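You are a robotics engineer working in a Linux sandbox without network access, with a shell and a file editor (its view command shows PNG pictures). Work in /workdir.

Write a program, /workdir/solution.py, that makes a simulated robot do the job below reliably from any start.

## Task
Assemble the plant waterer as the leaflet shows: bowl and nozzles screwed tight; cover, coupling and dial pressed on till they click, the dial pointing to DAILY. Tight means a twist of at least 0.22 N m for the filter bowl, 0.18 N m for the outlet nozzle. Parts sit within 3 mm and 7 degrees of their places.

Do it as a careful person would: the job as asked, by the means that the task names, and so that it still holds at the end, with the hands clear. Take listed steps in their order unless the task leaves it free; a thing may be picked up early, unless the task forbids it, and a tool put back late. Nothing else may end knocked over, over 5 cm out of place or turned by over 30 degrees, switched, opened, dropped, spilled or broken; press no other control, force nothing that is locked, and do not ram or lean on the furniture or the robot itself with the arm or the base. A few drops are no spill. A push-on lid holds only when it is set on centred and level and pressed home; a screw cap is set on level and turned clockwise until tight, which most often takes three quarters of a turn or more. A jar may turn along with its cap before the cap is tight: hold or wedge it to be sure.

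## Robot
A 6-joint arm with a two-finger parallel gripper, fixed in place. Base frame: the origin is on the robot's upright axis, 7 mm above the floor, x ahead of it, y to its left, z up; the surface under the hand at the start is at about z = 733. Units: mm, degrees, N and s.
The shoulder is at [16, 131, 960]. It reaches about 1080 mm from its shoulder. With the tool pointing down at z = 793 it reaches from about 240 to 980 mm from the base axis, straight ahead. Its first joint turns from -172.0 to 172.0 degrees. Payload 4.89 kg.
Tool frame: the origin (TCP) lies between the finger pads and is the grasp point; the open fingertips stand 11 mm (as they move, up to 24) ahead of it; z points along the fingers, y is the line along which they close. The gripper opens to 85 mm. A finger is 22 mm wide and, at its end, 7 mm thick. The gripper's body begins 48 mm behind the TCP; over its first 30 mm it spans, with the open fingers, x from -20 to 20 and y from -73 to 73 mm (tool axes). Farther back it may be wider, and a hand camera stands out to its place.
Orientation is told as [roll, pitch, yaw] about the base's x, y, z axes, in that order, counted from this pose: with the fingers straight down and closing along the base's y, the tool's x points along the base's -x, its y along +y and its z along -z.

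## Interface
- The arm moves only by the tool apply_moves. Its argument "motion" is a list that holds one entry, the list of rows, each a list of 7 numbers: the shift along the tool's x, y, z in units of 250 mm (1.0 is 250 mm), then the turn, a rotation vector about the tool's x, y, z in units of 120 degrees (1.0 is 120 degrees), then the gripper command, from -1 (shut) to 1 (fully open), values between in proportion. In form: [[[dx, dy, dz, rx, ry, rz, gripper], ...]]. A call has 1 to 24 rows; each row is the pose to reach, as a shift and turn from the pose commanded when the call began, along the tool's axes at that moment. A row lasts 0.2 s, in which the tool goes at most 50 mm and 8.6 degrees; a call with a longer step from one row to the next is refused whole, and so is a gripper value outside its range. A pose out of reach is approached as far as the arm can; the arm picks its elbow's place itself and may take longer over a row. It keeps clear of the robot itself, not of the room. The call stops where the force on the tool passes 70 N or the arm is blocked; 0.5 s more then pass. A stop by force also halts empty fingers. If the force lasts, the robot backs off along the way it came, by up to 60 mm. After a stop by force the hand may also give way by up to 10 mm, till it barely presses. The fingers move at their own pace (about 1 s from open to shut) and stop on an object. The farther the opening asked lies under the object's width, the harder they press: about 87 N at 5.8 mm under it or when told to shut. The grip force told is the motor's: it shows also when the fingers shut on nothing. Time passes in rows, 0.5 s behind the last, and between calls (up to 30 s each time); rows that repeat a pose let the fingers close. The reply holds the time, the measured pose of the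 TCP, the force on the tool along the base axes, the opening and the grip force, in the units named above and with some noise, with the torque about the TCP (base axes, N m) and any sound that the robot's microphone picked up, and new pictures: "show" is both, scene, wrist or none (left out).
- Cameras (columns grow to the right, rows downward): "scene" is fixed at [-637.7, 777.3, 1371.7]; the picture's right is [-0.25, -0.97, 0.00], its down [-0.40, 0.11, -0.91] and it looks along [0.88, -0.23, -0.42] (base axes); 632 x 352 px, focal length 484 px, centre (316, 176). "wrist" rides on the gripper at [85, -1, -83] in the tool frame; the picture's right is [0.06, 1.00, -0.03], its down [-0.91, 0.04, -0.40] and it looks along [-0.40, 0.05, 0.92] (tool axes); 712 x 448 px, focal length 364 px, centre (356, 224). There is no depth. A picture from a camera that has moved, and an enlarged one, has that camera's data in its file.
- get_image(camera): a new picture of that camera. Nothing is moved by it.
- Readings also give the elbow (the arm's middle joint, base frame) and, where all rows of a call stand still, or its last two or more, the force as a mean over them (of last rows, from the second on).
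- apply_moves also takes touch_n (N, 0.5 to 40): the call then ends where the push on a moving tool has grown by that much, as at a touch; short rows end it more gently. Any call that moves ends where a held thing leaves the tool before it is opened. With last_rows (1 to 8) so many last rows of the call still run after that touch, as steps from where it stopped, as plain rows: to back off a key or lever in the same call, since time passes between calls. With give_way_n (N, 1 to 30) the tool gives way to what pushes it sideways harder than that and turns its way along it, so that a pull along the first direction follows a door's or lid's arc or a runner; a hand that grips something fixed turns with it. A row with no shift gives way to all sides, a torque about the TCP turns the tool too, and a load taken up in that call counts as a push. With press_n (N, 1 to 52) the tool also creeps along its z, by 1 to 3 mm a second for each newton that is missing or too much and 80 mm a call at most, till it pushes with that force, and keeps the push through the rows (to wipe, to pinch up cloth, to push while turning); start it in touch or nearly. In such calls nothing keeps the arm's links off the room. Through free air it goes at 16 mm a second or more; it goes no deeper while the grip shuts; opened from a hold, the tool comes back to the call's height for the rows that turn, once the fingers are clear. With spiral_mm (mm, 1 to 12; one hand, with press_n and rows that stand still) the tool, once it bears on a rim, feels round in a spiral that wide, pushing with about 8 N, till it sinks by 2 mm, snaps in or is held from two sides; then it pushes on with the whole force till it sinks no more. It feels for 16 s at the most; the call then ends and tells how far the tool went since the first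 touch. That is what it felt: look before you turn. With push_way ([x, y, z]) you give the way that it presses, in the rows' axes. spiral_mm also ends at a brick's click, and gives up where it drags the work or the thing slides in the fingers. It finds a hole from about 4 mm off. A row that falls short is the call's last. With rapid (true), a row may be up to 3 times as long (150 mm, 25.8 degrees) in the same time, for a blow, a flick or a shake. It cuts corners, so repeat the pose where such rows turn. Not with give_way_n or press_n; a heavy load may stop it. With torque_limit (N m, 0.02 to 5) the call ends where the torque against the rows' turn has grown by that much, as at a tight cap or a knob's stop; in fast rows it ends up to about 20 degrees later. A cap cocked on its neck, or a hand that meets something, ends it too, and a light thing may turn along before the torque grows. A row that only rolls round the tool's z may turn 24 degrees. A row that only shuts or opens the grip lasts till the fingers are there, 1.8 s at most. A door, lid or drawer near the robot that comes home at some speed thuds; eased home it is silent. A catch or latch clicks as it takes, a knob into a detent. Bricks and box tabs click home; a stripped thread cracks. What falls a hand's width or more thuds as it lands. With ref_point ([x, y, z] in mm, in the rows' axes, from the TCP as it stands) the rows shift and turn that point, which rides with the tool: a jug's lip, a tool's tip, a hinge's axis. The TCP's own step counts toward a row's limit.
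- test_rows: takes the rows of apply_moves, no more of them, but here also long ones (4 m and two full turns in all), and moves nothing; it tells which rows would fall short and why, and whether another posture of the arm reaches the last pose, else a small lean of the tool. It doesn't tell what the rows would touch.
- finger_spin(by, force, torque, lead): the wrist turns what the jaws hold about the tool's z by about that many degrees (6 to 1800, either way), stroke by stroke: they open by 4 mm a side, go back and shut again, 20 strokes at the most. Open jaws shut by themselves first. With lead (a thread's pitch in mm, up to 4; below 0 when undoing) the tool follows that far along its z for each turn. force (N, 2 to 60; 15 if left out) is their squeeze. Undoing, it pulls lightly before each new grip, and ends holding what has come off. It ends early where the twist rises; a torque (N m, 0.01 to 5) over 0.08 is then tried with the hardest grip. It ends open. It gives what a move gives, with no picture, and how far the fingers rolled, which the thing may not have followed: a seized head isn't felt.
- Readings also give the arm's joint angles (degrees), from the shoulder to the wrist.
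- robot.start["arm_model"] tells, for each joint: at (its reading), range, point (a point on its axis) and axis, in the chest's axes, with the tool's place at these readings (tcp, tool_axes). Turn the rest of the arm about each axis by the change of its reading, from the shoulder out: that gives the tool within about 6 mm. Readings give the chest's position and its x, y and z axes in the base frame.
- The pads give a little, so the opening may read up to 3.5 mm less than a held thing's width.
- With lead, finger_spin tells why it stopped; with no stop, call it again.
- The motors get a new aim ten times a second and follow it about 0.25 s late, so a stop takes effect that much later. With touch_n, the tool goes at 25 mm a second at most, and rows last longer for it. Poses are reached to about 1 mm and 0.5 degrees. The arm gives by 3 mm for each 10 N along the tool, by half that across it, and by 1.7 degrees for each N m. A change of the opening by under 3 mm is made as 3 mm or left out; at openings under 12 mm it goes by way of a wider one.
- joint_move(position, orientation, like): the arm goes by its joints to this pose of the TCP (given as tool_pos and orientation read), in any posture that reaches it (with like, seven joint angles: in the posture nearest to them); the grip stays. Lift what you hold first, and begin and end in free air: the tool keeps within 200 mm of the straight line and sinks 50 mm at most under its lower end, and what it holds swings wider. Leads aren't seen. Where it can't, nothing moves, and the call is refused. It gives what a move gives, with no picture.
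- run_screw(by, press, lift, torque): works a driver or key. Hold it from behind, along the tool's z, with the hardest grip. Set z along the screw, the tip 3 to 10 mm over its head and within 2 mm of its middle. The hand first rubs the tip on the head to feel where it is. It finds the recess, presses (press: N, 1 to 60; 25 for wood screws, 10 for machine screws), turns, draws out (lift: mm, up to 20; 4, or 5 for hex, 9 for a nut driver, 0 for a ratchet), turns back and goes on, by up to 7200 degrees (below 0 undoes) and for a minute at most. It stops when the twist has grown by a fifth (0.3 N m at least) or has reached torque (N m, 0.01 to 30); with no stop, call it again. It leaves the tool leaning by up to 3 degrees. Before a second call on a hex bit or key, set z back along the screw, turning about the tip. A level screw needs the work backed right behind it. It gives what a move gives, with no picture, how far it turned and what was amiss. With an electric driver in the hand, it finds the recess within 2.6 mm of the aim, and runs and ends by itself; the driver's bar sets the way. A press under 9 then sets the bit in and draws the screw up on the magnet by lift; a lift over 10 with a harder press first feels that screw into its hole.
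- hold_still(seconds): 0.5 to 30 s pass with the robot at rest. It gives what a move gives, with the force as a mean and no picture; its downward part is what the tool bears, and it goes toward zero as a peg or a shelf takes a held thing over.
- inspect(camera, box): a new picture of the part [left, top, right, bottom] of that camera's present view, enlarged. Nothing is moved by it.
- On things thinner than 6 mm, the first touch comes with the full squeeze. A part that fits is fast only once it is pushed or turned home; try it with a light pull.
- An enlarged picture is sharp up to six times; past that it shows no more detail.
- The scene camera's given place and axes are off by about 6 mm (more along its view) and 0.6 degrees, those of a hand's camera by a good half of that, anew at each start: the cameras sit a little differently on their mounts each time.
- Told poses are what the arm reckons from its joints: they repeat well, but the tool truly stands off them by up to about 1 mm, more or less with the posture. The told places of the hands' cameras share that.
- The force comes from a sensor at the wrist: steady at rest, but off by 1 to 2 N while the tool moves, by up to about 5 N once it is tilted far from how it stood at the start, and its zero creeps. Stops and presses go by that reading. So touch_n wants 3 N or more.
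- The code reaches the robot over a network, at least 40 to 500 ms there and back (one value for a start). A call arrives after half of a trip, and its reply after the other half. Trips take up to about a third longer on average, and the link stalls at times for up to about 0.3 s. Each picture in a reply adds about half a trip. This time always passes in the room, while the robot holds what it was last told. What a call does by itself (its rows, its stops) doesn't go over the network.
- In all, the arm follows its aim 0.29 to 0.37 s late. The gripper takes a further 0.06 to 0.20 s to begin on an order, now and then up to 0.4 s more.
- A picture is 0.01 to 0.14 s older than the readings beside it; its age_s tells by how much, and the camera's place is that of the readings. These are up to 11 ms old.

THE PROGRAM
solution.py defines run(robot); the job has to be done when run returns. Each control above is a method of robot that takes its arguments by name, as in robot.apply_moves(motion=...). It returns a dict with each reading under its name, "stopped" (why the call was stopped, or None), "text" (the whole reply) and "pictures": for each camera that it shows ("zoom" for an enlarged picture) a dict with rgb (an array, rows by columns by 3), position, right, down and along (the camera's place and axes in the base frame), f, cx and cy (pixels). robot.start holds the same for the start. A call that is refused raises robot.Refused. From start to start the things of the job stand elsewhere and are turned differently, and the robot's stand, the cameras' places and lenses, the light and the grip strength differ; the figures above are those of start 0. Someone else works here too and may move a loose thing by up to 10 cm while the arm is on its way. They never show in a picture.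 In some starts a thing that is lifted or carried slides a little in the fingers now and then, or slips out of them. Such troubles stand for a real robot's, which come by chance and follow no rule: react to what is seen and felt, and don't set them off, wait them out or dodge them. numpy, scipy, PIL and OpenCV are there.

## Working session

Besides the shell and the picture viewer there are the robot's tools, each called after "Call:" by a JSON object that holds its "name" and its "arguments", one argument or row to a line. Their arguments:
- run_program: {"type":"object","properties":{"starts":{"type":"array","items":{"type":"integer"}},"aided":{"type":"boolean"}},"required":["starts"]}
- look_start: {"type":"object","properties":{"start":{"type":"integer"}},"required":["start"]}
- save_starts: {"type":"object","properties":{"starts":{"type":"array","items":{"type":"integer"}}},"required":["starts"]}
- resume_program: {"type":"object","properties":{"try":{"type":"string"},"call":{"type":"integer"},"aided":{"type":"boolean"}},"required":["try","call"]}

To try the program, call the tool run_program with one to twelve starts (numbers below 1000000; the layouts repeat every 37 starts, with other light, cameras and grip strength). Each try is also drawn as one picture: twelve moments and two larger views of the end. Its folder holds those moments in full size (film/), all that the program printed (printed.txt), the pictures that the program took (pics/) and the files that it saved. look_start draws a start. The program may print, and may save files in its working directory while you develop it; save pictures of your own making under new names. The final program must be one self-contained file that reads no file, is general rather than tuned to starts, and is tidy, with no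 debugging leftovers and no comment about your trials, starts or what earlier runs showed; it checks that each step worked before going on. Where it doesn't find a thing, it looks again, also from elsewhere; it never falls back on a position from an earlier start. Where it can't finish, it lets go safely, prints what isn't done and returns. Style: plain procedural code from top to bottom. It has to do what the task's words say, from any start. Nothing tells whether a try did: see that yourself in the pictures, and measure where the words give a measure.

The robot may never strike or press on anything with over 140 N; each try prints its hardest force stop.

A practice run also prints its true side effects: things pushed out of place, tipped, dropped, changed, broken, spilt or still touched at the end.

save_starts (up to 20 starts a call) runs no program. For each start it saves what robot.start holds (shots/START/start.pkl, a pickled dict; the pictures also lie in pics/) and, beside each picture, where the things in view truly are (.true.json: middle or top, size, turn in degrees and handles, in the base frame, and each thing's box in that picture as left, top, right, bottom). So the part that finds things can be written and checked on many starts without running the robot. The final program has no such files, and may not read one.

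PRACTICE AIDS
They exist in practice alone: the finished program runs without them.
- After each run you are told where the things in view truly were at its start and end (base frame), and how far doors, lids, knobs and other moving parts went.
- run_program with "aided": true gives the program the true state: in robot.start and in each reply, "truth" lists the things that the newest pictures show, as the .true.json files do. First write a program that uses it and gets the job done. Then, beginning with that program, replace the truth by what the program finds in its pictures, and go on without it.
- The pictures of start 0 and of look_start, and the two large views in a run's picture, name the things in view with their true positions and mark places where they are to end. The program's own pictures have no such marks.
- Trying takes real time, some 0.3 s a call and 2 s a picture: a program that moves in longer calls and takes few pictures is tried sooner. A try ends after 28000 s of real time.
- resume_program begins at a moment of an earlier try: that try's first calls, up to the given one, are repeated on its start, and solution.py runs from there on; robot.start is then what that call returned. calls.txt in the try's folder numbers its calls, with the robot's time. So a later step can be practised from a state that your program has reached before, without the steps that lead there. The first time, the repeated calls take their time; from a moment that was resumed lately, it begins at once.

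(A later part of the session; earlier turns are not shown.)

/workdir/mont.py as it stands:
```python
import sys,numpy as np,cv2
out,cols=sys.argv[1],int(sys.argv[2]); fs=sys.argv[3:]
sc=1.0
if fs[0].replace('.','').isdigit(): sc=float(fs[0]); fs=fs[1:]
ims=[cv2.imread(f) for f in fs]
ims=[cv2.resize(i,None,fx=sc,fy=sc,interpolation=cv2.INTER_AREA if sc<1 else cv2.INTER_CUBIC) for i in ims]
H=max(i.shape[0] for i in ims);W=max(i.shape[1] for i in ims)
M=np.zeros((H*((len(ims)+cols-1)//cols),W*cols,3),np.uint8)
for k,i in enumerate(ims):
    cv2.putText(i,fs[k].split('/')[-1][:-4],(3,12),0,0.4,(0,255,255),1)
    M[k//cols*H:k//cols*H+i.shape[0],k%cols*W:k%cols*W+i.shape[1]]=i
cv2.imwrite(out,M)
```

Call:
{"name": "run_program", "arguments": {
  "starts": [0,1,2,3,4,5,6,7,8,9,10,11],
  "aided": true
}}

```text
start 0: the program ran to its end; ended at 104 s after 72 calls; force stops 0; side effects: none; picture: runs/005_start0/film.png
truly, at the start (base frame, mm): filter seal middle [412.0, 618.0, 754.0], turned -49.0 degrees; filter screen middle [948.0, 225.0, 758.0], turned 31.0 degrees; timer battery middle [293.0, 435.0, 758.0], turned 11.0 degrees; timer battery middle [347.0, 700.0, 764.0], turned -49.0 degrees; blue dripper middle [508.0, 395.0, 743.0], turned -148.0 degrees; red dripper middle [548.0, 693.0, 743.0], turned 65.0 degrees; yellow dripper middle [633.0, 476.0, 743.0], turned -7.0 degrees; white dripper middle [517.0, 778.0, 743.0], turned -15.0 degrees; filter bowl middle [886.0, 282.0, 754.0], turned -28.0 degrees; battery cover middle [788.0, 350.0, 751.0], turned -53.0 degrees; timer dial middle [842.0, 54.0, 742.0], turned 101.0 degrees; hose coupling middle [188.0, 722.0, 748.0], turned 5.0 degrees; outlet nozzle middle [649.0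, 542.0, 746.0], turned -61.0 degrees; outlet nozzle middle [917.0, 119.0, 746.0], turned 136.0 degrees; outlet nozzle middle [696.0, 419.0, 746.0], turned -58.0 degrees; outlet nozzle middle [520.0, 269.0, 746.0], turned 114.0 degrees
truly, at the end (base frame, mm): filter seal middle [412.0, 618.0, 754.0], turned -49.0 degrees; filter screen middle [948.0, 225.0, 758.0], turned 31.0 degrees; timer battery middle [293.0, 435.0, 758.0], turned 11.0 degrees; timer battery middle [347.0, 700.0, 764.0], turned -49.0 degrees; blue dripper middle [508.0, 395.0, 743.0], turned -148.0 degrees; red dripper middle [548.0, 693.0, 743.0], turned 65.0 degrees; white dripper middle [517.0, 778.0, 743.0], turned -15.0 degrees; filter bowl middle [886.0, 282.0, 754.0], turned -28.0 degrees; battery cover middle [788.0, 350.0, 751.0], turned -53.0 degrees; timer dial middle [842.0, 54.0, 742.0], turned 101.0 degrees; hose coupling middle [188.0, 722.0, 748.0], turned 5.0 degrees; outlet nozzle middle [649.0, 542.0, 746.0], turned -61.0 degrees; outlet nozzle middle [917.0, 119.0, 746.0], turned 136.0 degrees; outlet nozzle middle [696.0, 419.0, 746.0], turned -58.0 degrees; outlet nozzle middle [520.0, 269.0, 746.0], turned 114.0 degrees; parts block middle [360.0, 633.0, 746.0], turned -49.0 degrees
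[591.44824219 398.85766602 770.        ] -45.14907455444336 452.417724609375
85 85.2; 41 40.8; 25 24.8; 14 14.0; 0 0.0; [0.72 0.13 0.31] [1.57 0.28 0.5 ]

start 1: the program ran to its end; ended at 146 s after 78 calls; force stops 0; side effects: none; picture: runs/005_start1/film.png
truly, at the start (base frame, mm): filter seal middle [157.0, 675.0, 759.0], turned 91.0 degrees; filter screen middle [559.0, 285.0, 762.0], turned 140.0 degrees; timer battery middle [167.0, 830.0, 763.0], turned 154.0 degrees; timer battery middle [130.0, 771.0, 768.0], turned -62.0 degrees; blue dripper middle [266.0, 445.0, 749.0], turned 98.0 degrees; red dripper middle [122.0, 490.0, 749.0], turned 75.0 degrees; yellow dripper middle [84.0, 528.0, 749.0], turned -137.0 degrees; white dripper middle [262.0, 751.0, 749.0], turned 74.0 degrees; filter bowl middle [185.0, 537.0, 759.0], turned -16.0 degrees; battery cover middle [461.0, 259.0, 756.0], turned -168.0 degrees; timer dial middle [580.0, 135.0, 747.0], turned -42.0 degrees; hose coupling middle [424.0, 621.0, 753.0], turned -162.0 degrees; outlet nozzle middle [376.0, 752.0, 751.0], turned -93.0 degrees; outlet nozzle middle [700.0, 391.0, 751.0], turned -9.0 degrees; outlet nozzle middle [540.0, 568.0, 751.0], turned 113.0 degrees; outlet nozzle middle [772.0, 327.0, 751.0], turned 34.0 degrees
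truly, at the end (base frame, mm): filter seal middle [157.0, 675.0, 759.0], turned 91.0 degrees; filter screen middle [559.0, 285.0, 762.0], turned 140.0 degrees; timer battery middle [167.0, 830.0, 763.0], turned 154.0 degrees; timer battery middle [130.0, 771.0, 768.0], turned -62.0 degrees; blue dripper middle [266.0, 445.0, 749.0], turned 98.0 degrees; red dripper middle [122.0, 490.0, 749.0], turned 75.0 degrees; yellow dripper middle [84.0, 528.0, 749.0], turned -137.0 degrees; white dripper middle [262.0, 751.0, 749.0], turned 74.0 degrees; filter bowl middle [185.0, 537.0, 759.0], turned -16.0 degrees; battery cover middle [461.0, 259.0, 756.0], turned -168.0 degrees; timer dial middle [580.0, 135.0, 747.0], turned -42.0 degrees; hose coupling middle [424.0, 621.0, 753.0], turned -162.0 degrees; outlet nozzle middle [376.0, 752.0, 751.0], turned -93.0 degrees; outlet nozzle middle [700.0, 391.0, 751.0], turned -9.0 degrees; outlet nozzle middle [540.0, 568.0, 751.0], turned 113.0 degrees; parts block middle [117.0, 707.0, 751.0], turned -72.0 degrees
[373.34387207 502.99514771 770.        ] -39.40439224243164 433.27484130859375
85 85.3; 41 41.1; 25 25.2; 14 14.0; 0 0.0; [0.68 0.11 0.26] [1.93 0.24 0.41]

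start 2: the program ran to its end; ended at 113 s after 78 calls; force stops 0; side effects: none; picture: runs/005_start2/film.png
truly, at the start (base frame, mm): filter seal middle [494.0, 675.0, 756.0], turned 84.0 degrees; filter screen middle [669.0, -1.0, 759.0], turned 180.0 degrees; timer battery middle [317.0, 837.0, 760.0], turned -91.0 degrees; timer battery middle [511.0, 778.0, 766.0], turned 40.0 degrees; blue dripper middle [385.0, 496.0, 745.0], turned -146.0 degrees; red dripper middle [397.0, 483.0, 745.0], turned -146.0 degrees; yellow dripper middle [231.0, 496.0, 745.0], turned 160.0 degrees; white dripper middle [576.0, 535.0, 745.0], turned 49.0 degrees; filter bowl middle [450.0, 395.0, 756.0], turned -52.0 degrees; battery cover middle [648.0, 409.0, 753.0], turned 137.0 degrees; timer dial middle [605.0, 456.0, 744.0], turned -153.0 degrees; hose coupling middle [884.0, 67.0, 750.0], turned 66.0 degrees; outlet nozzle middle [494.0, 321.0, 748.0], turned 148.0 degrees; outlet nozzle middle [827.0, 358.0, 748.0], turned -171.0 degrees; outlet nozzle middle [601.0, 669.0, 748.0], turned 70.0 degrees; outlet nozzle middle [865.0, 248.0, 748.0], turned 74.0 degrees
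truly, at the end (base frame, mm): filter seal middle [494.0, 675.0, 756.0], turned 84.0 degrees; filter screen middle [669.0, -1.0, 759.0], turned 180.0 degrees; timer battery middle [317.0, 837.0, 760.0], turned -91.0 degrees; timer battery middle [511.0, 778.0, 766.0], turned 40.0 degrees; blue dripper middle [385.0, 496.0, 745.0], turned -146.0 degrees; red dripper middle [397.0, 483.0, 745.0], turned -146.0 degrees; yellow dripper middle [231.0, 496.0, 745.0], turned 160.0 degrees; white dripper middle [576.0, 535.0, 745.0], turned 49.0 degrees; filter bowl middle [450.0, 395.0, 756.0], turned -52.0 degrees; battery cover middle [648.0, 409.0, 753.0], turned 137.0 degrees; timer dial middle [605.0, 456.0, 744.0], turned -153.0 degrees; hose coupling middle [884.0, 67.0, 750.0], turned 66.0 degrees; outlet nozzle middle [494.0, 321.0, 748.0], turned 148.0 degrees; outlet nozzle middle [827.0, 358.0, 748.0], turned -171.0 degrees; outlet nozzle middle [601.0, 669.0, 748.0], turned 70.0 degrees; outlet nozzle middle [865.0, 248.0, 748.0], turned 74.0 degrees
[528.94873047 416.09625244 770.        ] -50.43922805786133 449.14227294921875
85 85.1; 41 40.6; 25 25.0; 14 13.4; 0 0.0; [0.65 0.12 0.27] [2.33 0.24 0.73]

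start 3: the program ran to its end; ended at 106 s after 74 calls; force stops 0; side effects: none; picture: runs/005_start3/film.png
truly, at the start (base frame, mm): filter seal middle [384.0, 751.0, 759.0], turned 139.0 degrees; filter screen middle [528.0, 273.0, 762.0], turned -164.0 degrees; timer battery middle [329.0, 509.0, 762.0], turned -130.0 degrees; timer battery middle [306.0, 817.0, 768.0], turned 100.0 degrees; blue dripper middle [543.0, 880.0, 748.0], turned 136.0 degrees; red dripper middle [513.0, 790.0, 748.0], turned -24.0 degrees; yellow dripper middle [494.0, 401.0, 748.0], turned 14.0 degrees; white dripper middle [528.0, 666.0, 748.0], turned -119.0 degrees; filter bowl middle [673.0, 175.0, 758.0], turned -85.0 degrees; battery cover middle [624.0, 609.0, 756.0], turned -120.0 degrees; timer dial middle [893.0, 161.0, 747.0], turned -38.0 degrees; hose coupling middle [217.0, 649.0, 752.0], turned -106.0 degrees; outlet nozzle middle [684.0, 577.0, 751.0], turned -106.0 degrees; outlet nozzle middle [630.0, 849.0, 751.0], turned 45.0 degrees; outlet nozzle middle [729.0, 477.0, 751.0], turned -40.0 degrees; outlet nozzle middle [840.0, 195.0, 751.0], turned 111.0 degrees
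truly, at the end (base frame, mm): filter seal middle [384.0, 751.0, 759.0], turned 139.0 degrees; filter screen middle [528.0, 273.0, 762.0], turned -164.0 degrees; timer battery middle [329.0, 509.0, 762.0], turned -130.0 degrees; timer battery middle [306.0, 817.0, 768.0], turned 100.0 degrees; blue dripper middle [543.0, 880.0, 748.0], turned 136.0 degrees; red dripper middle [513.0, 790.0, 748.0], turned -24.0 degrees; yellow dripper middle [494.0, 401.0, 748.0], turned 14.0 degrees; white dripper middle [528.0, 666.0, 748.0], turned -119.0 degrees; filter bowl middle [673.0, 175.0, 758.0], turned -85.0 degrees; battery cover middle [624.0, 609.0, 756.0], turned -120.0 degrees; timer dial middle [893.0, 161.0, 747.0], turned -38.0 degrees; hose coupling middle [217.0, 649.0, 752.0], turned -106.0 degrees; outlet nozzle middle [684.0, 577.0, 751.0], turned -106.0 degrees; outlet nozzle middle [630.0, 849.0, 751.0], turned 45.0 degrees; outlet nozzle middle [729.0, 477.0, 751.0], turned -40.0 degrees; outlet nozzle middle [840.0, 195.0, 751.0], turned 111.0 degrees
[573.2833252 477.3916626 770.       ] -42.27753448486328 443.8816223144531
85 84.8; 41 40.8; 25 24.8; 14 14.0; 0 0.0; [0.79 0.1  0.24] [1.88 0.35 0.39]

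start 4: the program ran to its end; ended at 132 s after 78 calls; force stops 0; side effects: none; picture: runs/005_start4/film.png
truly, at the start (base frame, mm): filter seal middle [358.0, 712.0, 763.0], turned -41.0 degrees; filter screen middle [857.0, 30.0, 767.0], turned 162.0 degrees; timer battery middle [241.0, 650.0, 767.0], turned 33.0 degrees; timer battery middle [303.0, 795.0, 772.0], turned -131.0 degrees; blue dripper middle [143.0, 640.0, 753.0], turned 89.0 degrees; red dripper middle [317.0, 510.0, 753.0], turned 84.0 degrees; yellow dripper middle [379.0, 413.0, 753.0], turned -19.0 degrees; white dripper middle [224.0, 682.0, 753.0], turned -99.0 degrees; filter bowl middle [408.0, 78.0, 763.0], turned 38.0 degrees; battery cover middle [668.0, 409.0, 761.0], turned -178.0 degrees; timer dial middle [742.0, 421.0, 752.0], turned -59.0 degrees; hose coupling middle [616.0, 487.0, 757.0], turned -100.0 degrees; outlet nozzle middle [559.0, 582.0, 755.0], turned 10.0 degrees; outlet nozzle middle [484.0, 543.0, 755.0], turned -128.0 degrees; outlet nozzle middle [511.0, 156.0, 755.0], turned 79.0 degrees; outlet nozzle middle [827.0, 199.0, 755.0], turned 51.0 degrees
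truly, at the end (base frame, mm): filter seal middle [358.0, 712.0, 763.0], turned -41.0 degrees; filter screen middle [857.0, 30.0, 767.0], turned 162.0 degrees; timer battery middle [241.0, 650.0, 767.0], turned 33.0 degrees; timer battery middle [303.0, 795.0, 772.0], turned -131.0 degrees; blue dripper middle [143.0, 640.0, 753.0], turned 89.0 degrees; red dripper middle [317.0, 510.0, 753.0], turned 84.0 degrees; yellow dripper middle [379.0, 413.0, 753.0], turned -19.0 degrees; white dripper middle [224.0, 682.0, 753.0], turned -99.0 degrees; filter bowl middle [408.0, 78.0, 763.0], turned 38.0 degrees; battery cover middle [668.0, 409.0, 761.0], turned -178.0 degrees; timer dial middle [742.0, 421.0, 752.0], turned -59.0 degrees; hose coupling middle [616.0, 487.0, 757.0], turned -100.0 degrees; outlet nozzle middle [559.0, 582.0, 755.0], turned 10.0 degrees; outlet nozzle middle [484.0, 543.0, 755.0], turned -128.0 degrees; outlet nozzle middle [511.0, 156.0, 755.0], turned 79.0 degrees; outlet nozzle middle [827.0, 199.0, 755.0], turned 51.0 degrees
[484.72119141 393.23187256 770.        ] -50.90481185913086 428.0489501953125
85 85.3; 41 41.2; 25 25.2; 14 14.5; 0 0.0; [1.08 0.14 0.34] [2.45 0.55 0.7 ]

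start 5: the program ran to its end; ended at 117 s after 74 calls; force stops 0; side effects: none; picture: runs/005_start5/film.png
truly, at the start (base frame, mm): filter seal middle [437.0, 801.0, 757.0], turned -60.0 degrees; filter screen middle [769.0, 201.0, 760.0], turned -178.0 degrees; timer battery middle [303.0, 703.0, 760.0], turned -51.0 degrees; timer battery middle [390.0, 894.0, 766.0], turned -60.0 degrees; blue dripper middle [630.0, 831.0, 746.0], turned -45.0 degrees; red dripper middle [474.0, 705.0, 746.0], turned 146.0 degrees; yellow dripper middle [403.0, 566.0, 746.0], turned 24.0 degrees; white dripper middle [523.0, 739.0, 746.0], turned -131.0 degrees; filter bowl middle [581.0, 251.0, 756.0], turned -77.0 degrees; battery cover middle [477.0, 391.0, 754.0], turned 62.0 degrees; timer dial middle [701.0, 519.0, 744.0], turned -155.0 degrees; hose coupling middle [524.0, 850.0, 750.0], turned 65.0 degrees; outlet nozzle middle [644.0, 687.0, 748.0], turned 109.0 degrees; outlet nozzle middle [567.0, 787.0, 748.0], turned 60.0 degrees; outlet nozzle middle [631.0, 615.0, 748.0], turned -104.0 degrees; outlet nozzle middle [728.0, 420.0, 748.0], turned -51.0 degrees
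truly, at the end (base frame, mm): filter seal middle [437.0, 801.0, 757.0], turned -60.0 degrees; filter screen middle [769.0, 201.0, 760.0], turned -178.0 degrees; timer battery middle [303.0, 703.0, 760.0], turned -51.0 degrees; timer battery middle [390.0, 894.0, 766.0], turned -60.0 degrees; blue dripper middle [630.0, 831.0, 746.0], turned -45.0 degrees; red dripper middle [474.0, 705.0, 746.0], turned 146.0 degrees; yellow dripper middle [403.0, 566.0, 746.0], turned 24.0 degrees; white dripper middle [523.0, 739.0, 746.0], turned -131.0 degrees; filter bowl middle [581.0, 251.0, 756.0], turned -77.0 degrees; battery cover middle [477.0, 391.0, 754.0], turned 62.0 degrees; timer dial middle [701.0, 519.0, 744.0], turned -155.0 degrees; hose coupling middle [524.0, 850.0, 750.0], turned 65.0 degrees; outlet nozzle middle [644.0, 687.0, 748.0], turned 109.0 degrees; outlet nozzle middle [567.0, 787.0, 748.0], turned 60.0 degrees; outlet nozzle middle [631.0, 615.0, 748.0], turned -104.0 degrees; outlet nozzle middle [728.0, 420.0, 748.0], turned -51.0 degrees
[567.43743896 516.12719727 770.        ] -49.44792556762695 444.512451171875
85 85.1; 41 41.6; 25 25.6; 14 13.7; 0 0.0; [0.7  0.15 0.31] [1.53 0.41 0.5 ]

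start 6: the program ran to its end; ended at 112 s after 78 calls; force stops 0; side effects: none; picture: runs/005_start6/film.png
truly, at the start (base frame, mm): filter seal middle [196.0, 768.0, 770.0], turned -13.0 degrees; filter screen middle [513.0, 520.0, 773.0], turned -89.0 degrees; timer battery middle [202.0, 536.0, 774.0], turned 106.0 degrees; timer battery middle [97.0, 795.0, 779.0], turned -13.0 degrees; blue dripper middle [285.0, 775.0, 759.0], turned -29.0 degrees; red dripper middle [238.0, 582.0, 759.0], turned 158.0 degrees; yellow dripper middle [438.0, 726.0, 759.0], turned -95.0 degrees; white dripper middle [383.0, 659.0, 759.0], turned -84.0 degrees; filter bowl middle [433.0, 265.0, 770.0], turned 170.0 degrees; battery cover middle [553.0, 192.0, 767.0], turned -118.0 degrees; timer dial middle [621.0, 501.0, 758.0], turned -51.0 degrees; hose coupling middle [286.0, 462.0, 764.0], turned 130.0 degrees; outlet nozzle middle [449.0, 543.0, 762.0], turned 169.0 degrees; outlet nozzle middle [523.0, 691.0, 762.0], turned -95.0 degrees; outlet nozzle middle [634.0, 225.0, 762.0], turned 64.0 degrees; outlet nozzle middle [676.0, 526.0, 762.0], turned 135.0 degrees
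truly, at the end (base frame, mm): filter seal middle [196.0, 768.0, 770.0], turned -13.0 degrees; filter screen middle [513.0, 520.0, 773.0], turned -89.0 degrees; timer battery middle [202.0, 536.0, 774.0], turned 106.0 degrees; timer battery middle [97.0, 795.0, 779.0], turned -13.0 degrees; blue dripper middle [285.0, 775.0, 759.0], turned -29.0 degrees; red dripper middle [238.0, 582.0, 759.0], turned 158.0 degrees; yellow dripper middle [438.0, 726.0, 759.0], turned -95.0 degrees; white dripper middle [383.0, 659.0, 759.0], turned -84.0 degrees; filter bowl middle [433.0, 265.0, 770.0], turned 170.0 degrees; battery cover middle [553.0, 192.0, 767.0], turned -118.0 degrees; timer dial middle [621.0, 501.0, 758.0], turned -51.0 degrees; hose coupling middle [286.0, 462.0, 764.0], turned 130.0 degrees; outlet nozzle middle [449.0, 543.0, 762.0], turned 169.0 degrees; outlet nozzle middle [523.0, 691.0, 762.0], turned -95.0 degrees; outlet nozzle middle [634.0, 225.0, 762.0], turned 64.0 degrees; outlet nozzle middle [676.0, 526.0, 762.0], turned 135.0 degrees
[424.73345947 460.12591553 770.        ] -46.731876373291016 454.7308654785156
85 84.7; 41 40.9; 25 25.2; 14 13.9; 0 0.0; [0.76 0.1  0.3 ] [1.85 0.22 0.52]

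start 7: the program ran to its end; ended at 116 s after 78 calls; force stops 0; side effects: none; picture: runs/005_start7/film.png
truly, at the start (base frame, mm): filter seal middle [210.0, 598.0, 758.0], turned -38.0 degrees; filter screen middle [551.0, 319.0, 761.0], turned 177.0 degrees; timer battery middle [395.0, 658.0, 761.0], turned -50.0 degrees; timer battery middle [135.0, 663.0, 767.0], turned -38.0 degrees; blue dripper middle [386.0, 727.0, 748.0], turned -47.0 degrees; red dripper middle [259.0, 877.0, 748.0], turned 28.0 degrees; yellow dripper middle [444.0, 646.0, 748.0], turned 138.0 degrees; white dripper middle [247.0, 451.0, 748.0], turned 123.0 degrees; filter bowl middle [825.0, 164.0, 758.0], turned -162.0 degrees; battery cover middle [878.0, 350.0, 755.0], turned 121.0 degrees; timer dial middle [804.0, 365.0, 746.0], turned 158.0 degrees; hose coupling middle [665.0, 469.0, 752.0], turned 112.0 degrees; outlet nozzle middle [459.0, 411.0, 750.0], turned -77.0 degrees; outlet nozzle middle [577.0, 556.0, 750.0], turned 94.0 degrees; outlet nozzle middle [507.0, 593.0, 750.0], turned -60.0 degrees; outlet nozzle middle [728.0, 401.0, 750.0], turned -66.0 degrees
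truly, at the end (base frame, mm): filter seal middle [210.0, 598.0, 758.0], turned -38.0 degrees; filter screen middle [551.0, 319.0, 761.0], turned 177.0 degrees; timer battery middle [395.0, 658.0, 761.0], turned -50.0 degrees; timer battery middle [135.0, 663.0, 767.0], turned -38.0 degrees; blue dripper middle [386.0, 727.0, 748.0], turned -47.0 degrees; red dripper middle [259.0, 877.0, 748.0], turned 28.0 degrees; yellow dripper middle [444.0, 646.0, 748.0], turned 138.0 degrees; white dripper middle [247.0, 451.0, 748.0], turned 123.0 degrees; filter bowl middle [825.0, 164.0, 758.0], turned -162.0 degrees; battery cover middle [878.0, 350.0, 755.0], turned 121.0 degrees; timer dial middle [804.0, 365.0, 746.0], turned 158.0 degrees; hose coupling middle [665.0, 469.0, 752.0], turned 112.0 degrees; outlet nozzle middle [459.0, 411.0, 750.0], turned -77.0 degrees; outlet nozzle middle [577.0, 556.0, 750.0], turned 94.0 degrees; outlet nozzle middle [507.0, 593.0, 750.0], turned -60.0 degrees; outlet nozzle middle [728.0, 401.0, 750.0], turned -66.0 degrees
[510.30584717 456.1619873  770.        ] -40.414974212646484 417.1279602050781
85 85.1; 41 41.2; 25 25.1; 14 14.5; 0 0.0; [0.93 0.13 0.26] [2.43 0.24 0.67]

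start 8: the program ran to its end; ended at 139 s after 76 calls; force stops 0; side effects: none; picture: runs/005_start8/film.png
truly, at the start (base frame, mm): filter seal middle [365.0, 801.0, 758.0], turned -31.0 degrees; filter screen middle [753.0, 230.0, 762.0], turned 75.0 degrees; timer battery middle [531.0, 754.0, 762.0], turned 7.0 degrees; timer battery middle [280.0, 859.0, 767.0], turned -149.0 degrees; blue dripper middle [389.0, 909.0, 748.0], turned -30.0 degrees; red dripper middle [171.0, 796.0, 748.0], turned -91.0 degrees; yellow dripper middle [366.0, 460.0, 748.0], turned -30.0 degrees; white dripper middle [290.0, 612.0, 748.0], turned -153.0 degrees; filter bowl middle [719.0, 332.0, 758.0], turned 162.0 degrees; battery cover middle [541.0, 604.0, 756.0], turned -133.0 degrees; timer dial middle [724.0, 559.0, 747.0], turned 139.0 degrees; hose coupling middle [432.0, 432.0, 752.0], turned 125.0 degrees; outlet nozzle middle [216.0, 544.0, 750.0], turned -145.0 degrees; outlet nozzle middle [611.0, 323.0, 750.0], turned -98.0 degrees; outlet nozzle middle [461.0, 615.0, 750.0], turned -11.0 degrees; outlet nozzle middle [552.0, 249.0, 750.0], turned 156.0 degrees
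truly, at the end (base frame, mm): filter seal middle [365.0, 801.0, 758.0], turned -31.0 degrees; timer battery middle [531.0, 754.0, 762.0], turned 7.0 degrees; timer battery middle [280.0, 859.0, 767.0], turned -149.0 degrees; blue dripper middle [389.0, 909.0, 748.0], turned -30.0 degrees; red dripper middle [171.0, 796.0, 748.0], turned -91.0 degrees; yellow dripper middle [366.0, 460.0, 748.0], turned -30.0 degrees; white dripper middle [290.0, 612.0, 748.0], turned -153.0 degrees; filter bowl middle [719.0, 332.0, 758.0], turned 162.0 degrees; battery cover middle [541.0, 604.0, 756.0], turned -133.0 degrees; timer dial middle [724.0, 559.0, 747.0], turned 139.0 degrees; hose coupling middle [432.0, 432.0, 752.0], turned 125.0 degrees; outlet nozzle middle [216.0, 544.0, 750.0], turned -145.0 degrees; outlet nozzle middle [611.0, 323.0, 750.0], turned -98.0 degrees; outlet nozzle middle [461.0, 615.0, 750.0], turned -11.0 degrees; outlet nozzle middle [552.0, 249.0, 750.0], turned 156.0 degrees; parts block middle [312.0, 803.0, 750.0], turned -30.0 degrees
[463.4574585  524.33349609 770.        ] -43.65782165527344 434.04144287109375
85 85.3; 41 40.7; 25 24.8; 14 14.1; 0 0.0; [0.76 0.12 0.3 ] [2.06 0.22 0.54]

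start 9: the program ran to its end; ended at 124 s after 72 calls; force stops 0; side effects: none; picture: runs/005_start9/film.png
truly, at the start (base frame, mm): filter seal middle [388.0, 529.0, 756.0], turned -76.0 degrees; filter screen middle [778.0, 383.0, 759.0], turned 88.0 degrees; timer battery middle [367.0, 821.0, 760.0], turned -61.0 degrees; timer battery middle [340.0, 623.0, 766.0], turned 167.0 degrees; blue dripper middle [492.0, 653.0, 745.0], turned -2.0 degrees; red dripper middle [606.0, 552.0, 745.0], turned -163.0 degrees; yellow dripper middle [548.0, 682.0, 745.0], turned -47.0 degrees; white dripper middle [387.0, 771.0, 745.0], turned -87.0 degrees; filter bowl middle [990.0, 226.0, 755.0], turned -110.0 degrees; battery cover middle [944.0, 40.0, 753.0], turned 166.0 degrees; timer dial middle [646.0, 117.0, 743.0], turned 161.0 degrees; hose coupling middle [820.0, 466.0, 749.0], turned -34.0 degrees; outlet nozzle middle [716.0, 608.0, 747.0], turned 89.0 degrees; outlet nozzle middle [741.0, 542.0, 747.0], turned -150.0 degrees; outlet nozzle middle [551.0, 422.0, 748.0], turned 170.0 degrees; outlet nozzle middle [808.0, 56.0, 747.0], turned -27.0 degrees
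truly, at the end (base frame, mm): filter seal middle [388.0, 529.0, 756.0], turned -76.0 degrees; filter screen middle [757.0, 397.0, 759.0], turned 110.0 degrees; timer battery middle [367.0, 821.0, 760.0], turned -61.0 degrees; timer battery middle [340.0, 623.0, 766.0], turned 167.0 degrees; blue dripper middle [492.0, 653.0, 745.0], turned -2.0 degrees; red dripper middle [606.0, 552.0, 745.0], turned -163.0 degrees; yellow dripper middle [548.0, 682.0, 745.0], turned -47.0 degrees; white dripper middle [387.0, 771.0, 745.0], turned -87.0 degrees; filter bowl middle [990.0, 226.0, 755.0], turned -110.0 degrees; battery cover middle [944.0, 40.0, 753.0], turned 166.0 degrees; timer dial middle [646.0, 117.0, 743.0], turned 161.0 degrees; hose coupling middle [820.0, 466.0, 749.0], turned -34.0 degrees; outlet nozzle middle [716.0, 608.0, 747.0], turned 89.0 degrees; outlet nozzle middle [741.0, 542.0, 747.0], turned -150.0 degrees; outlet nozzle middle [551.0, 422.0, 748.0], turned 170.0 degrees; outlet nozzle middle [808.0, 56.0, 747.0], turned -27.0 degrees
[718.1340332  314.22781372 770.        ] -49.79524230957031 284.6011657714844
85 85.2; 41 41.2; 25 25.2; 14 14.0; 0 0.0; [0.92 0.16 0.28] [2.11 0.77 0.47]

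start 10: the program ran to its end; ended at 120 s after 78 calls; force stops 0; side effects: none; picture: runs/005_start10/film.png
truly, at the start (base frame, mm): filter seal middle [299.0, 713.0, 750.0], turned -40.0 degrees; filter screen middle [792.0, 364.0, 753.0], turned 40.0 degrees; timer battery middle [199.0, 461.0, 754.0], turned -109.0 degrees; timer battery middle [226.0, 780.0, 759.0], turned -40.0 degrees; blue dripper middle [457.0, 592.0, 740.0], turned 109.0 degrees; red dripper middle [242.0, 576.0, 740.0], turned -153.0 degrees; yellow dripper middle [391.0, 318.0, 740.0], turned -137.0 degrees; white dripper middle [294.0, 848.0, 740.0], turned -20.0 degrees; filter bowl middle [794.0, 134.0, 750.0], turned -121.0 degrees; battery cover middle [636.0, -66.0, 747.0], turned -154.0 degrees; hose coupling middle [631.0, 440.0, 744.0], turned -110.0 degrees; outlet nozzle middle [512.0, 190.0, 742.0], turned 160.0 degrees; outlet nozzle middle [922.0, 326.0, 742.0], turned 111.0 degrees; outlet nozzle middle [564.0, 496.0, 742.0], turned 172.0 degrees; outlet nozzle middle [570.0, 151.0, 742.0], turned -3.0 degrees; parts block middle [248.0, 719.0, 742.0], turned -40.0 degrees
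truly, at the end (base frame, mm): filter seal middle [299.0, 713.0, 750.0], turned -40.0 degrees; filter screen middle [792.0, 364.0, 753.0], turned 40.0 degrees; timer battery middle [199.0, 461.0, 754.0], turned -109.0 degrees; timer battery middle [226.0, 780.0, 759.0], turned -40.0 degrees; blue dripper middle [457.0, 592.0, 740.0], turned 109.0 degrees; red dripper middle [242.0, 576.0, 740.0], turned -153.0 degrees; yellow dripper middle [391.0, 318.0, 740.0], turned -137.0 degrees; white dripper middle [294.0, 848.0, 740.0], turned -20.0 degrees; filter bowl middle [794.0, 134.0, 750.0], turned -121.0 degrees; battery cover middle [636.0, -66.0, 747.0], turned -154.0 degrees; hose coupling middle [631.0, 440.0, 744.0], turned -110.0 degrees; outlet nozzle middle [512.0, 190.0, 742.0], turned 160.0 degrees; outlet nozzle middle [922.0, 326.0, 742.0], turned 111.0 degrees; outlet nozzle middle [564.0, 496.0, 742.0], turned 172.0 degrees; outlet nozzle middle [570.0, 151.0, 742.0], turned -3.0 degrees; parts block middle [248.0, 719.0, 742.0], turned -40.0 degrees
[427.01037598 477.58734131 770.        ] -45.494895935058594 193.6789093017578
85 85.1; 41 41.1; 25 25.3; 14 14.1; 0 0.0; [0.74 0.11 0.26] [1.51 0.22 0.41]

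start 11: the program ran to its end; ended at 116 s after 78 calls; force stops 0; side effects: none; picture: runs/005_start11/film.png
truly, at the start (base frame, mm): filter seal middle [232.0, 735.0, 755.0], turned 128.0 degrees; filter screen middle [642.0, 235.0, 759.0], turned 97.0 degrees; timer battery middle [454.0, 513.0, 759.0], turned 1.0 degrees; timer battery middle [177.0, 818.0, 764.0], turned 19.0 degrees; blue dripper middle [171.0, 496.0, 745.0], turned 66.0 degrees; red dripper middle [358.0, 760.0, 745.0], turned -84.0 degrees; yellow dripper middle [196.0, 564.0, 745.0], turned 158.0 degrees; white dripper middle [165.0, 621.0, 745.0], turned 22.0 degrees; filter bowl middle [776.0, 170.0, 755.0], turned -100.0 degrees; battery cover middle [801.0, 448.0, 752.0], turned 169.0 degrees; timer dial middle [566.0, 211.0, 744.0], turned 75.0 degrees; hose coupling middle [553.0, 642.0, 749.0], turned 106.0 degrees; outlet nozzle middle [368.0, 344.0, 747.0], turned -90.0 degrees; outlet nozzle middle [700.0, 470.0, 747.0], turned 115.0 degrees; outlet nozzle middle [729.0, 265.0, 747.0], turned -90.0 degrees; outlet nozzle middle [896.0, 254.0, 747.0], turned 137.0 degrees
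truly, at the end (base frame, mm): filter seal middle [232.0, 735.0, 755.0], turned 128.0 degrees; filter screen middle [642.0, 235.0, 759.0], turned 97.0 degrees; timer battery middle [454.0, 513.0, 759.0], turned 1.0 degrees; timer battery middle [177.0, 818.0, 764.0], turned 19.0 degrees; blue dripper middle [171.0, 496.0, 745.0], turned 66.0 degrees; red dripper middle [358.0, 760.0, 745.0], turned -84.0 degrees; yellow dripper middle [196.0, 564.0, 745.0], turned 158.0 degrees; white dripper middle [165.0, 621.0, 745.0], turned 22.0 degrees; filter bowl middle [776.0, 170.0, 755.0], turned -100.0 degrees; battery cover middle [801.0, 448.0, 752.0], turned 169.0 degrees; timer dial middle [566.0, 211.0, 744.0], turned 75.0 degrees; hose coupling middle [553.0, 642.0, 749.0], turned 106.0 degrees; outlet nozzle middle [368.0, 344.0, 747.0], turned -90.0 degrees; outlet nozzle middle [700.0, 470.0, 747.0], turned 115.0 degrees; outlet nozzle middle [729.0, 265.0, 747.0], turned -90.0 degrees; outlet nozzle middle [896.0, 254.0, 747.0], turned 137.0 degrees
[449.2399292  436.41644287 770.        ] -40.061988830566406 429.6673583984375
85 85.3; 41 41.1; 25 25.2; 14 14.0; 0 0.0; [0.72 0.11 0.31] [1.46 0.33 0.45]
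```

```bash
cd /workdir; python3 mont.py v/a.png 3 runs/005_start{0,1,2,3,4,5,6,7,8,9,10,11}/over1.png
```

```text
(no output)
```

View /workdir/v/a.png

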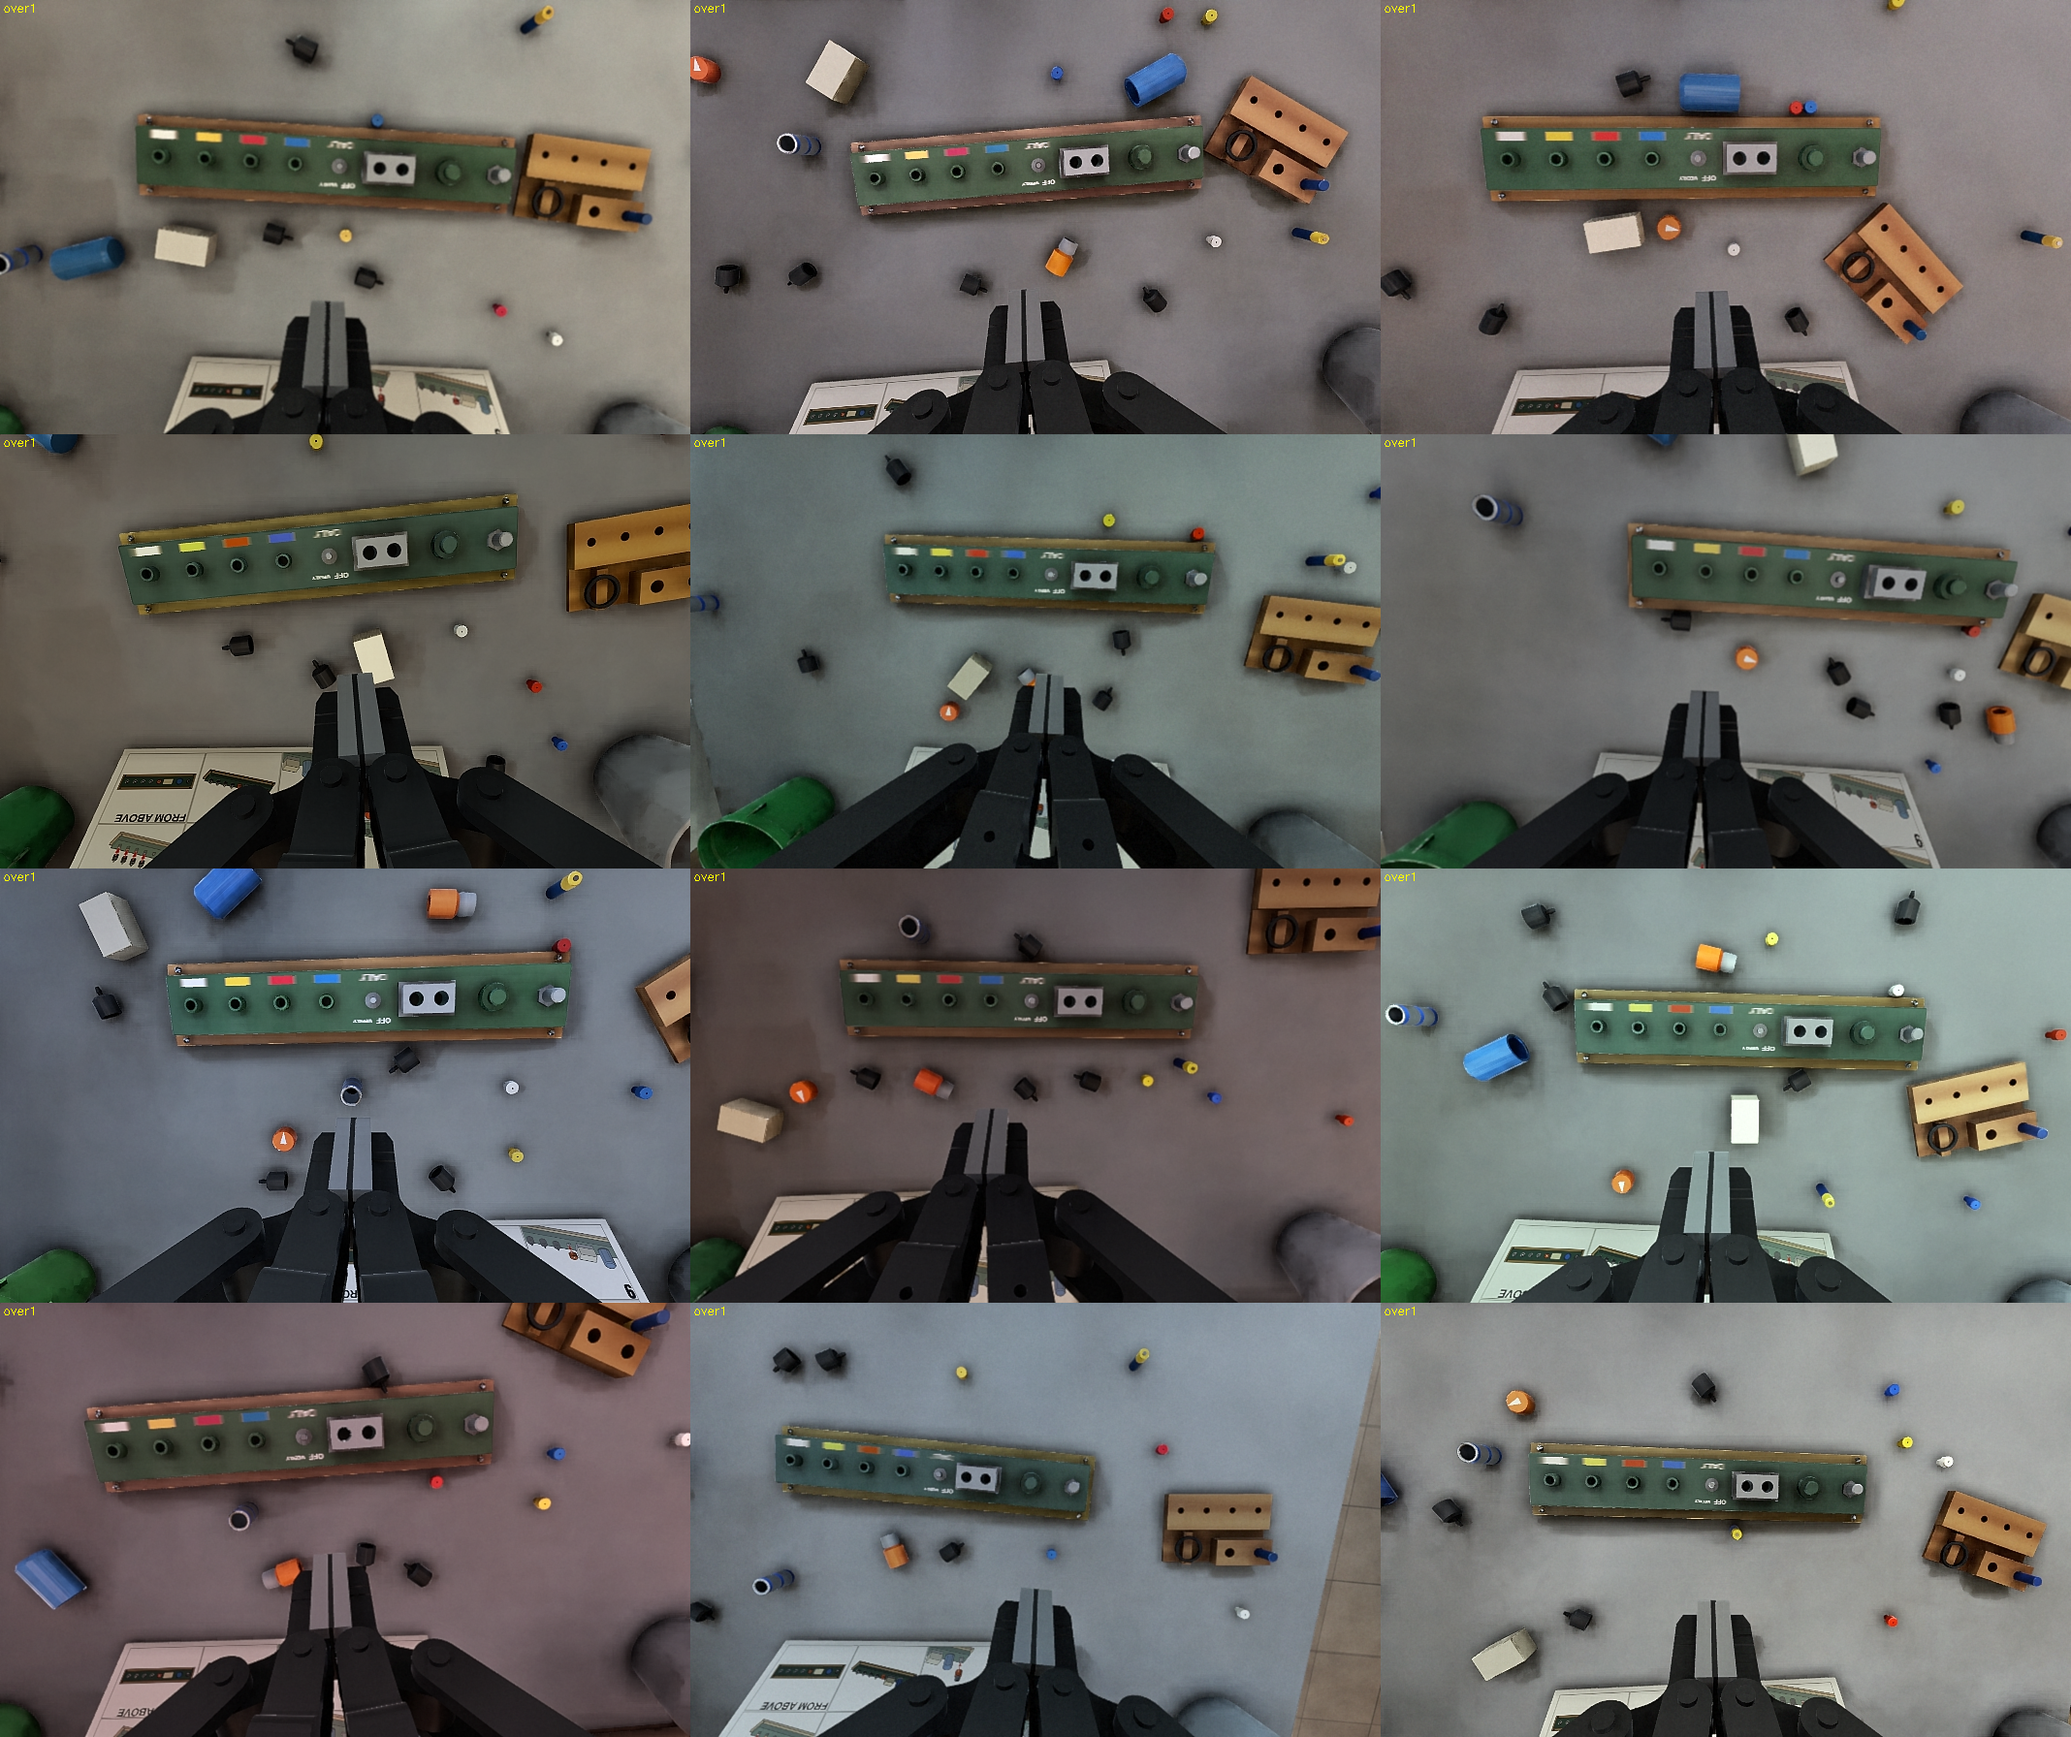

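```bash
cd /workdir; python3 mont.py v/a.png 3 runs/005_start0/{cal00,cal09,cal11,fing85,fing25,fing0}.png runs/005_start4/{cal00,fing85,fing25}.png
```

```text
(no output)
```

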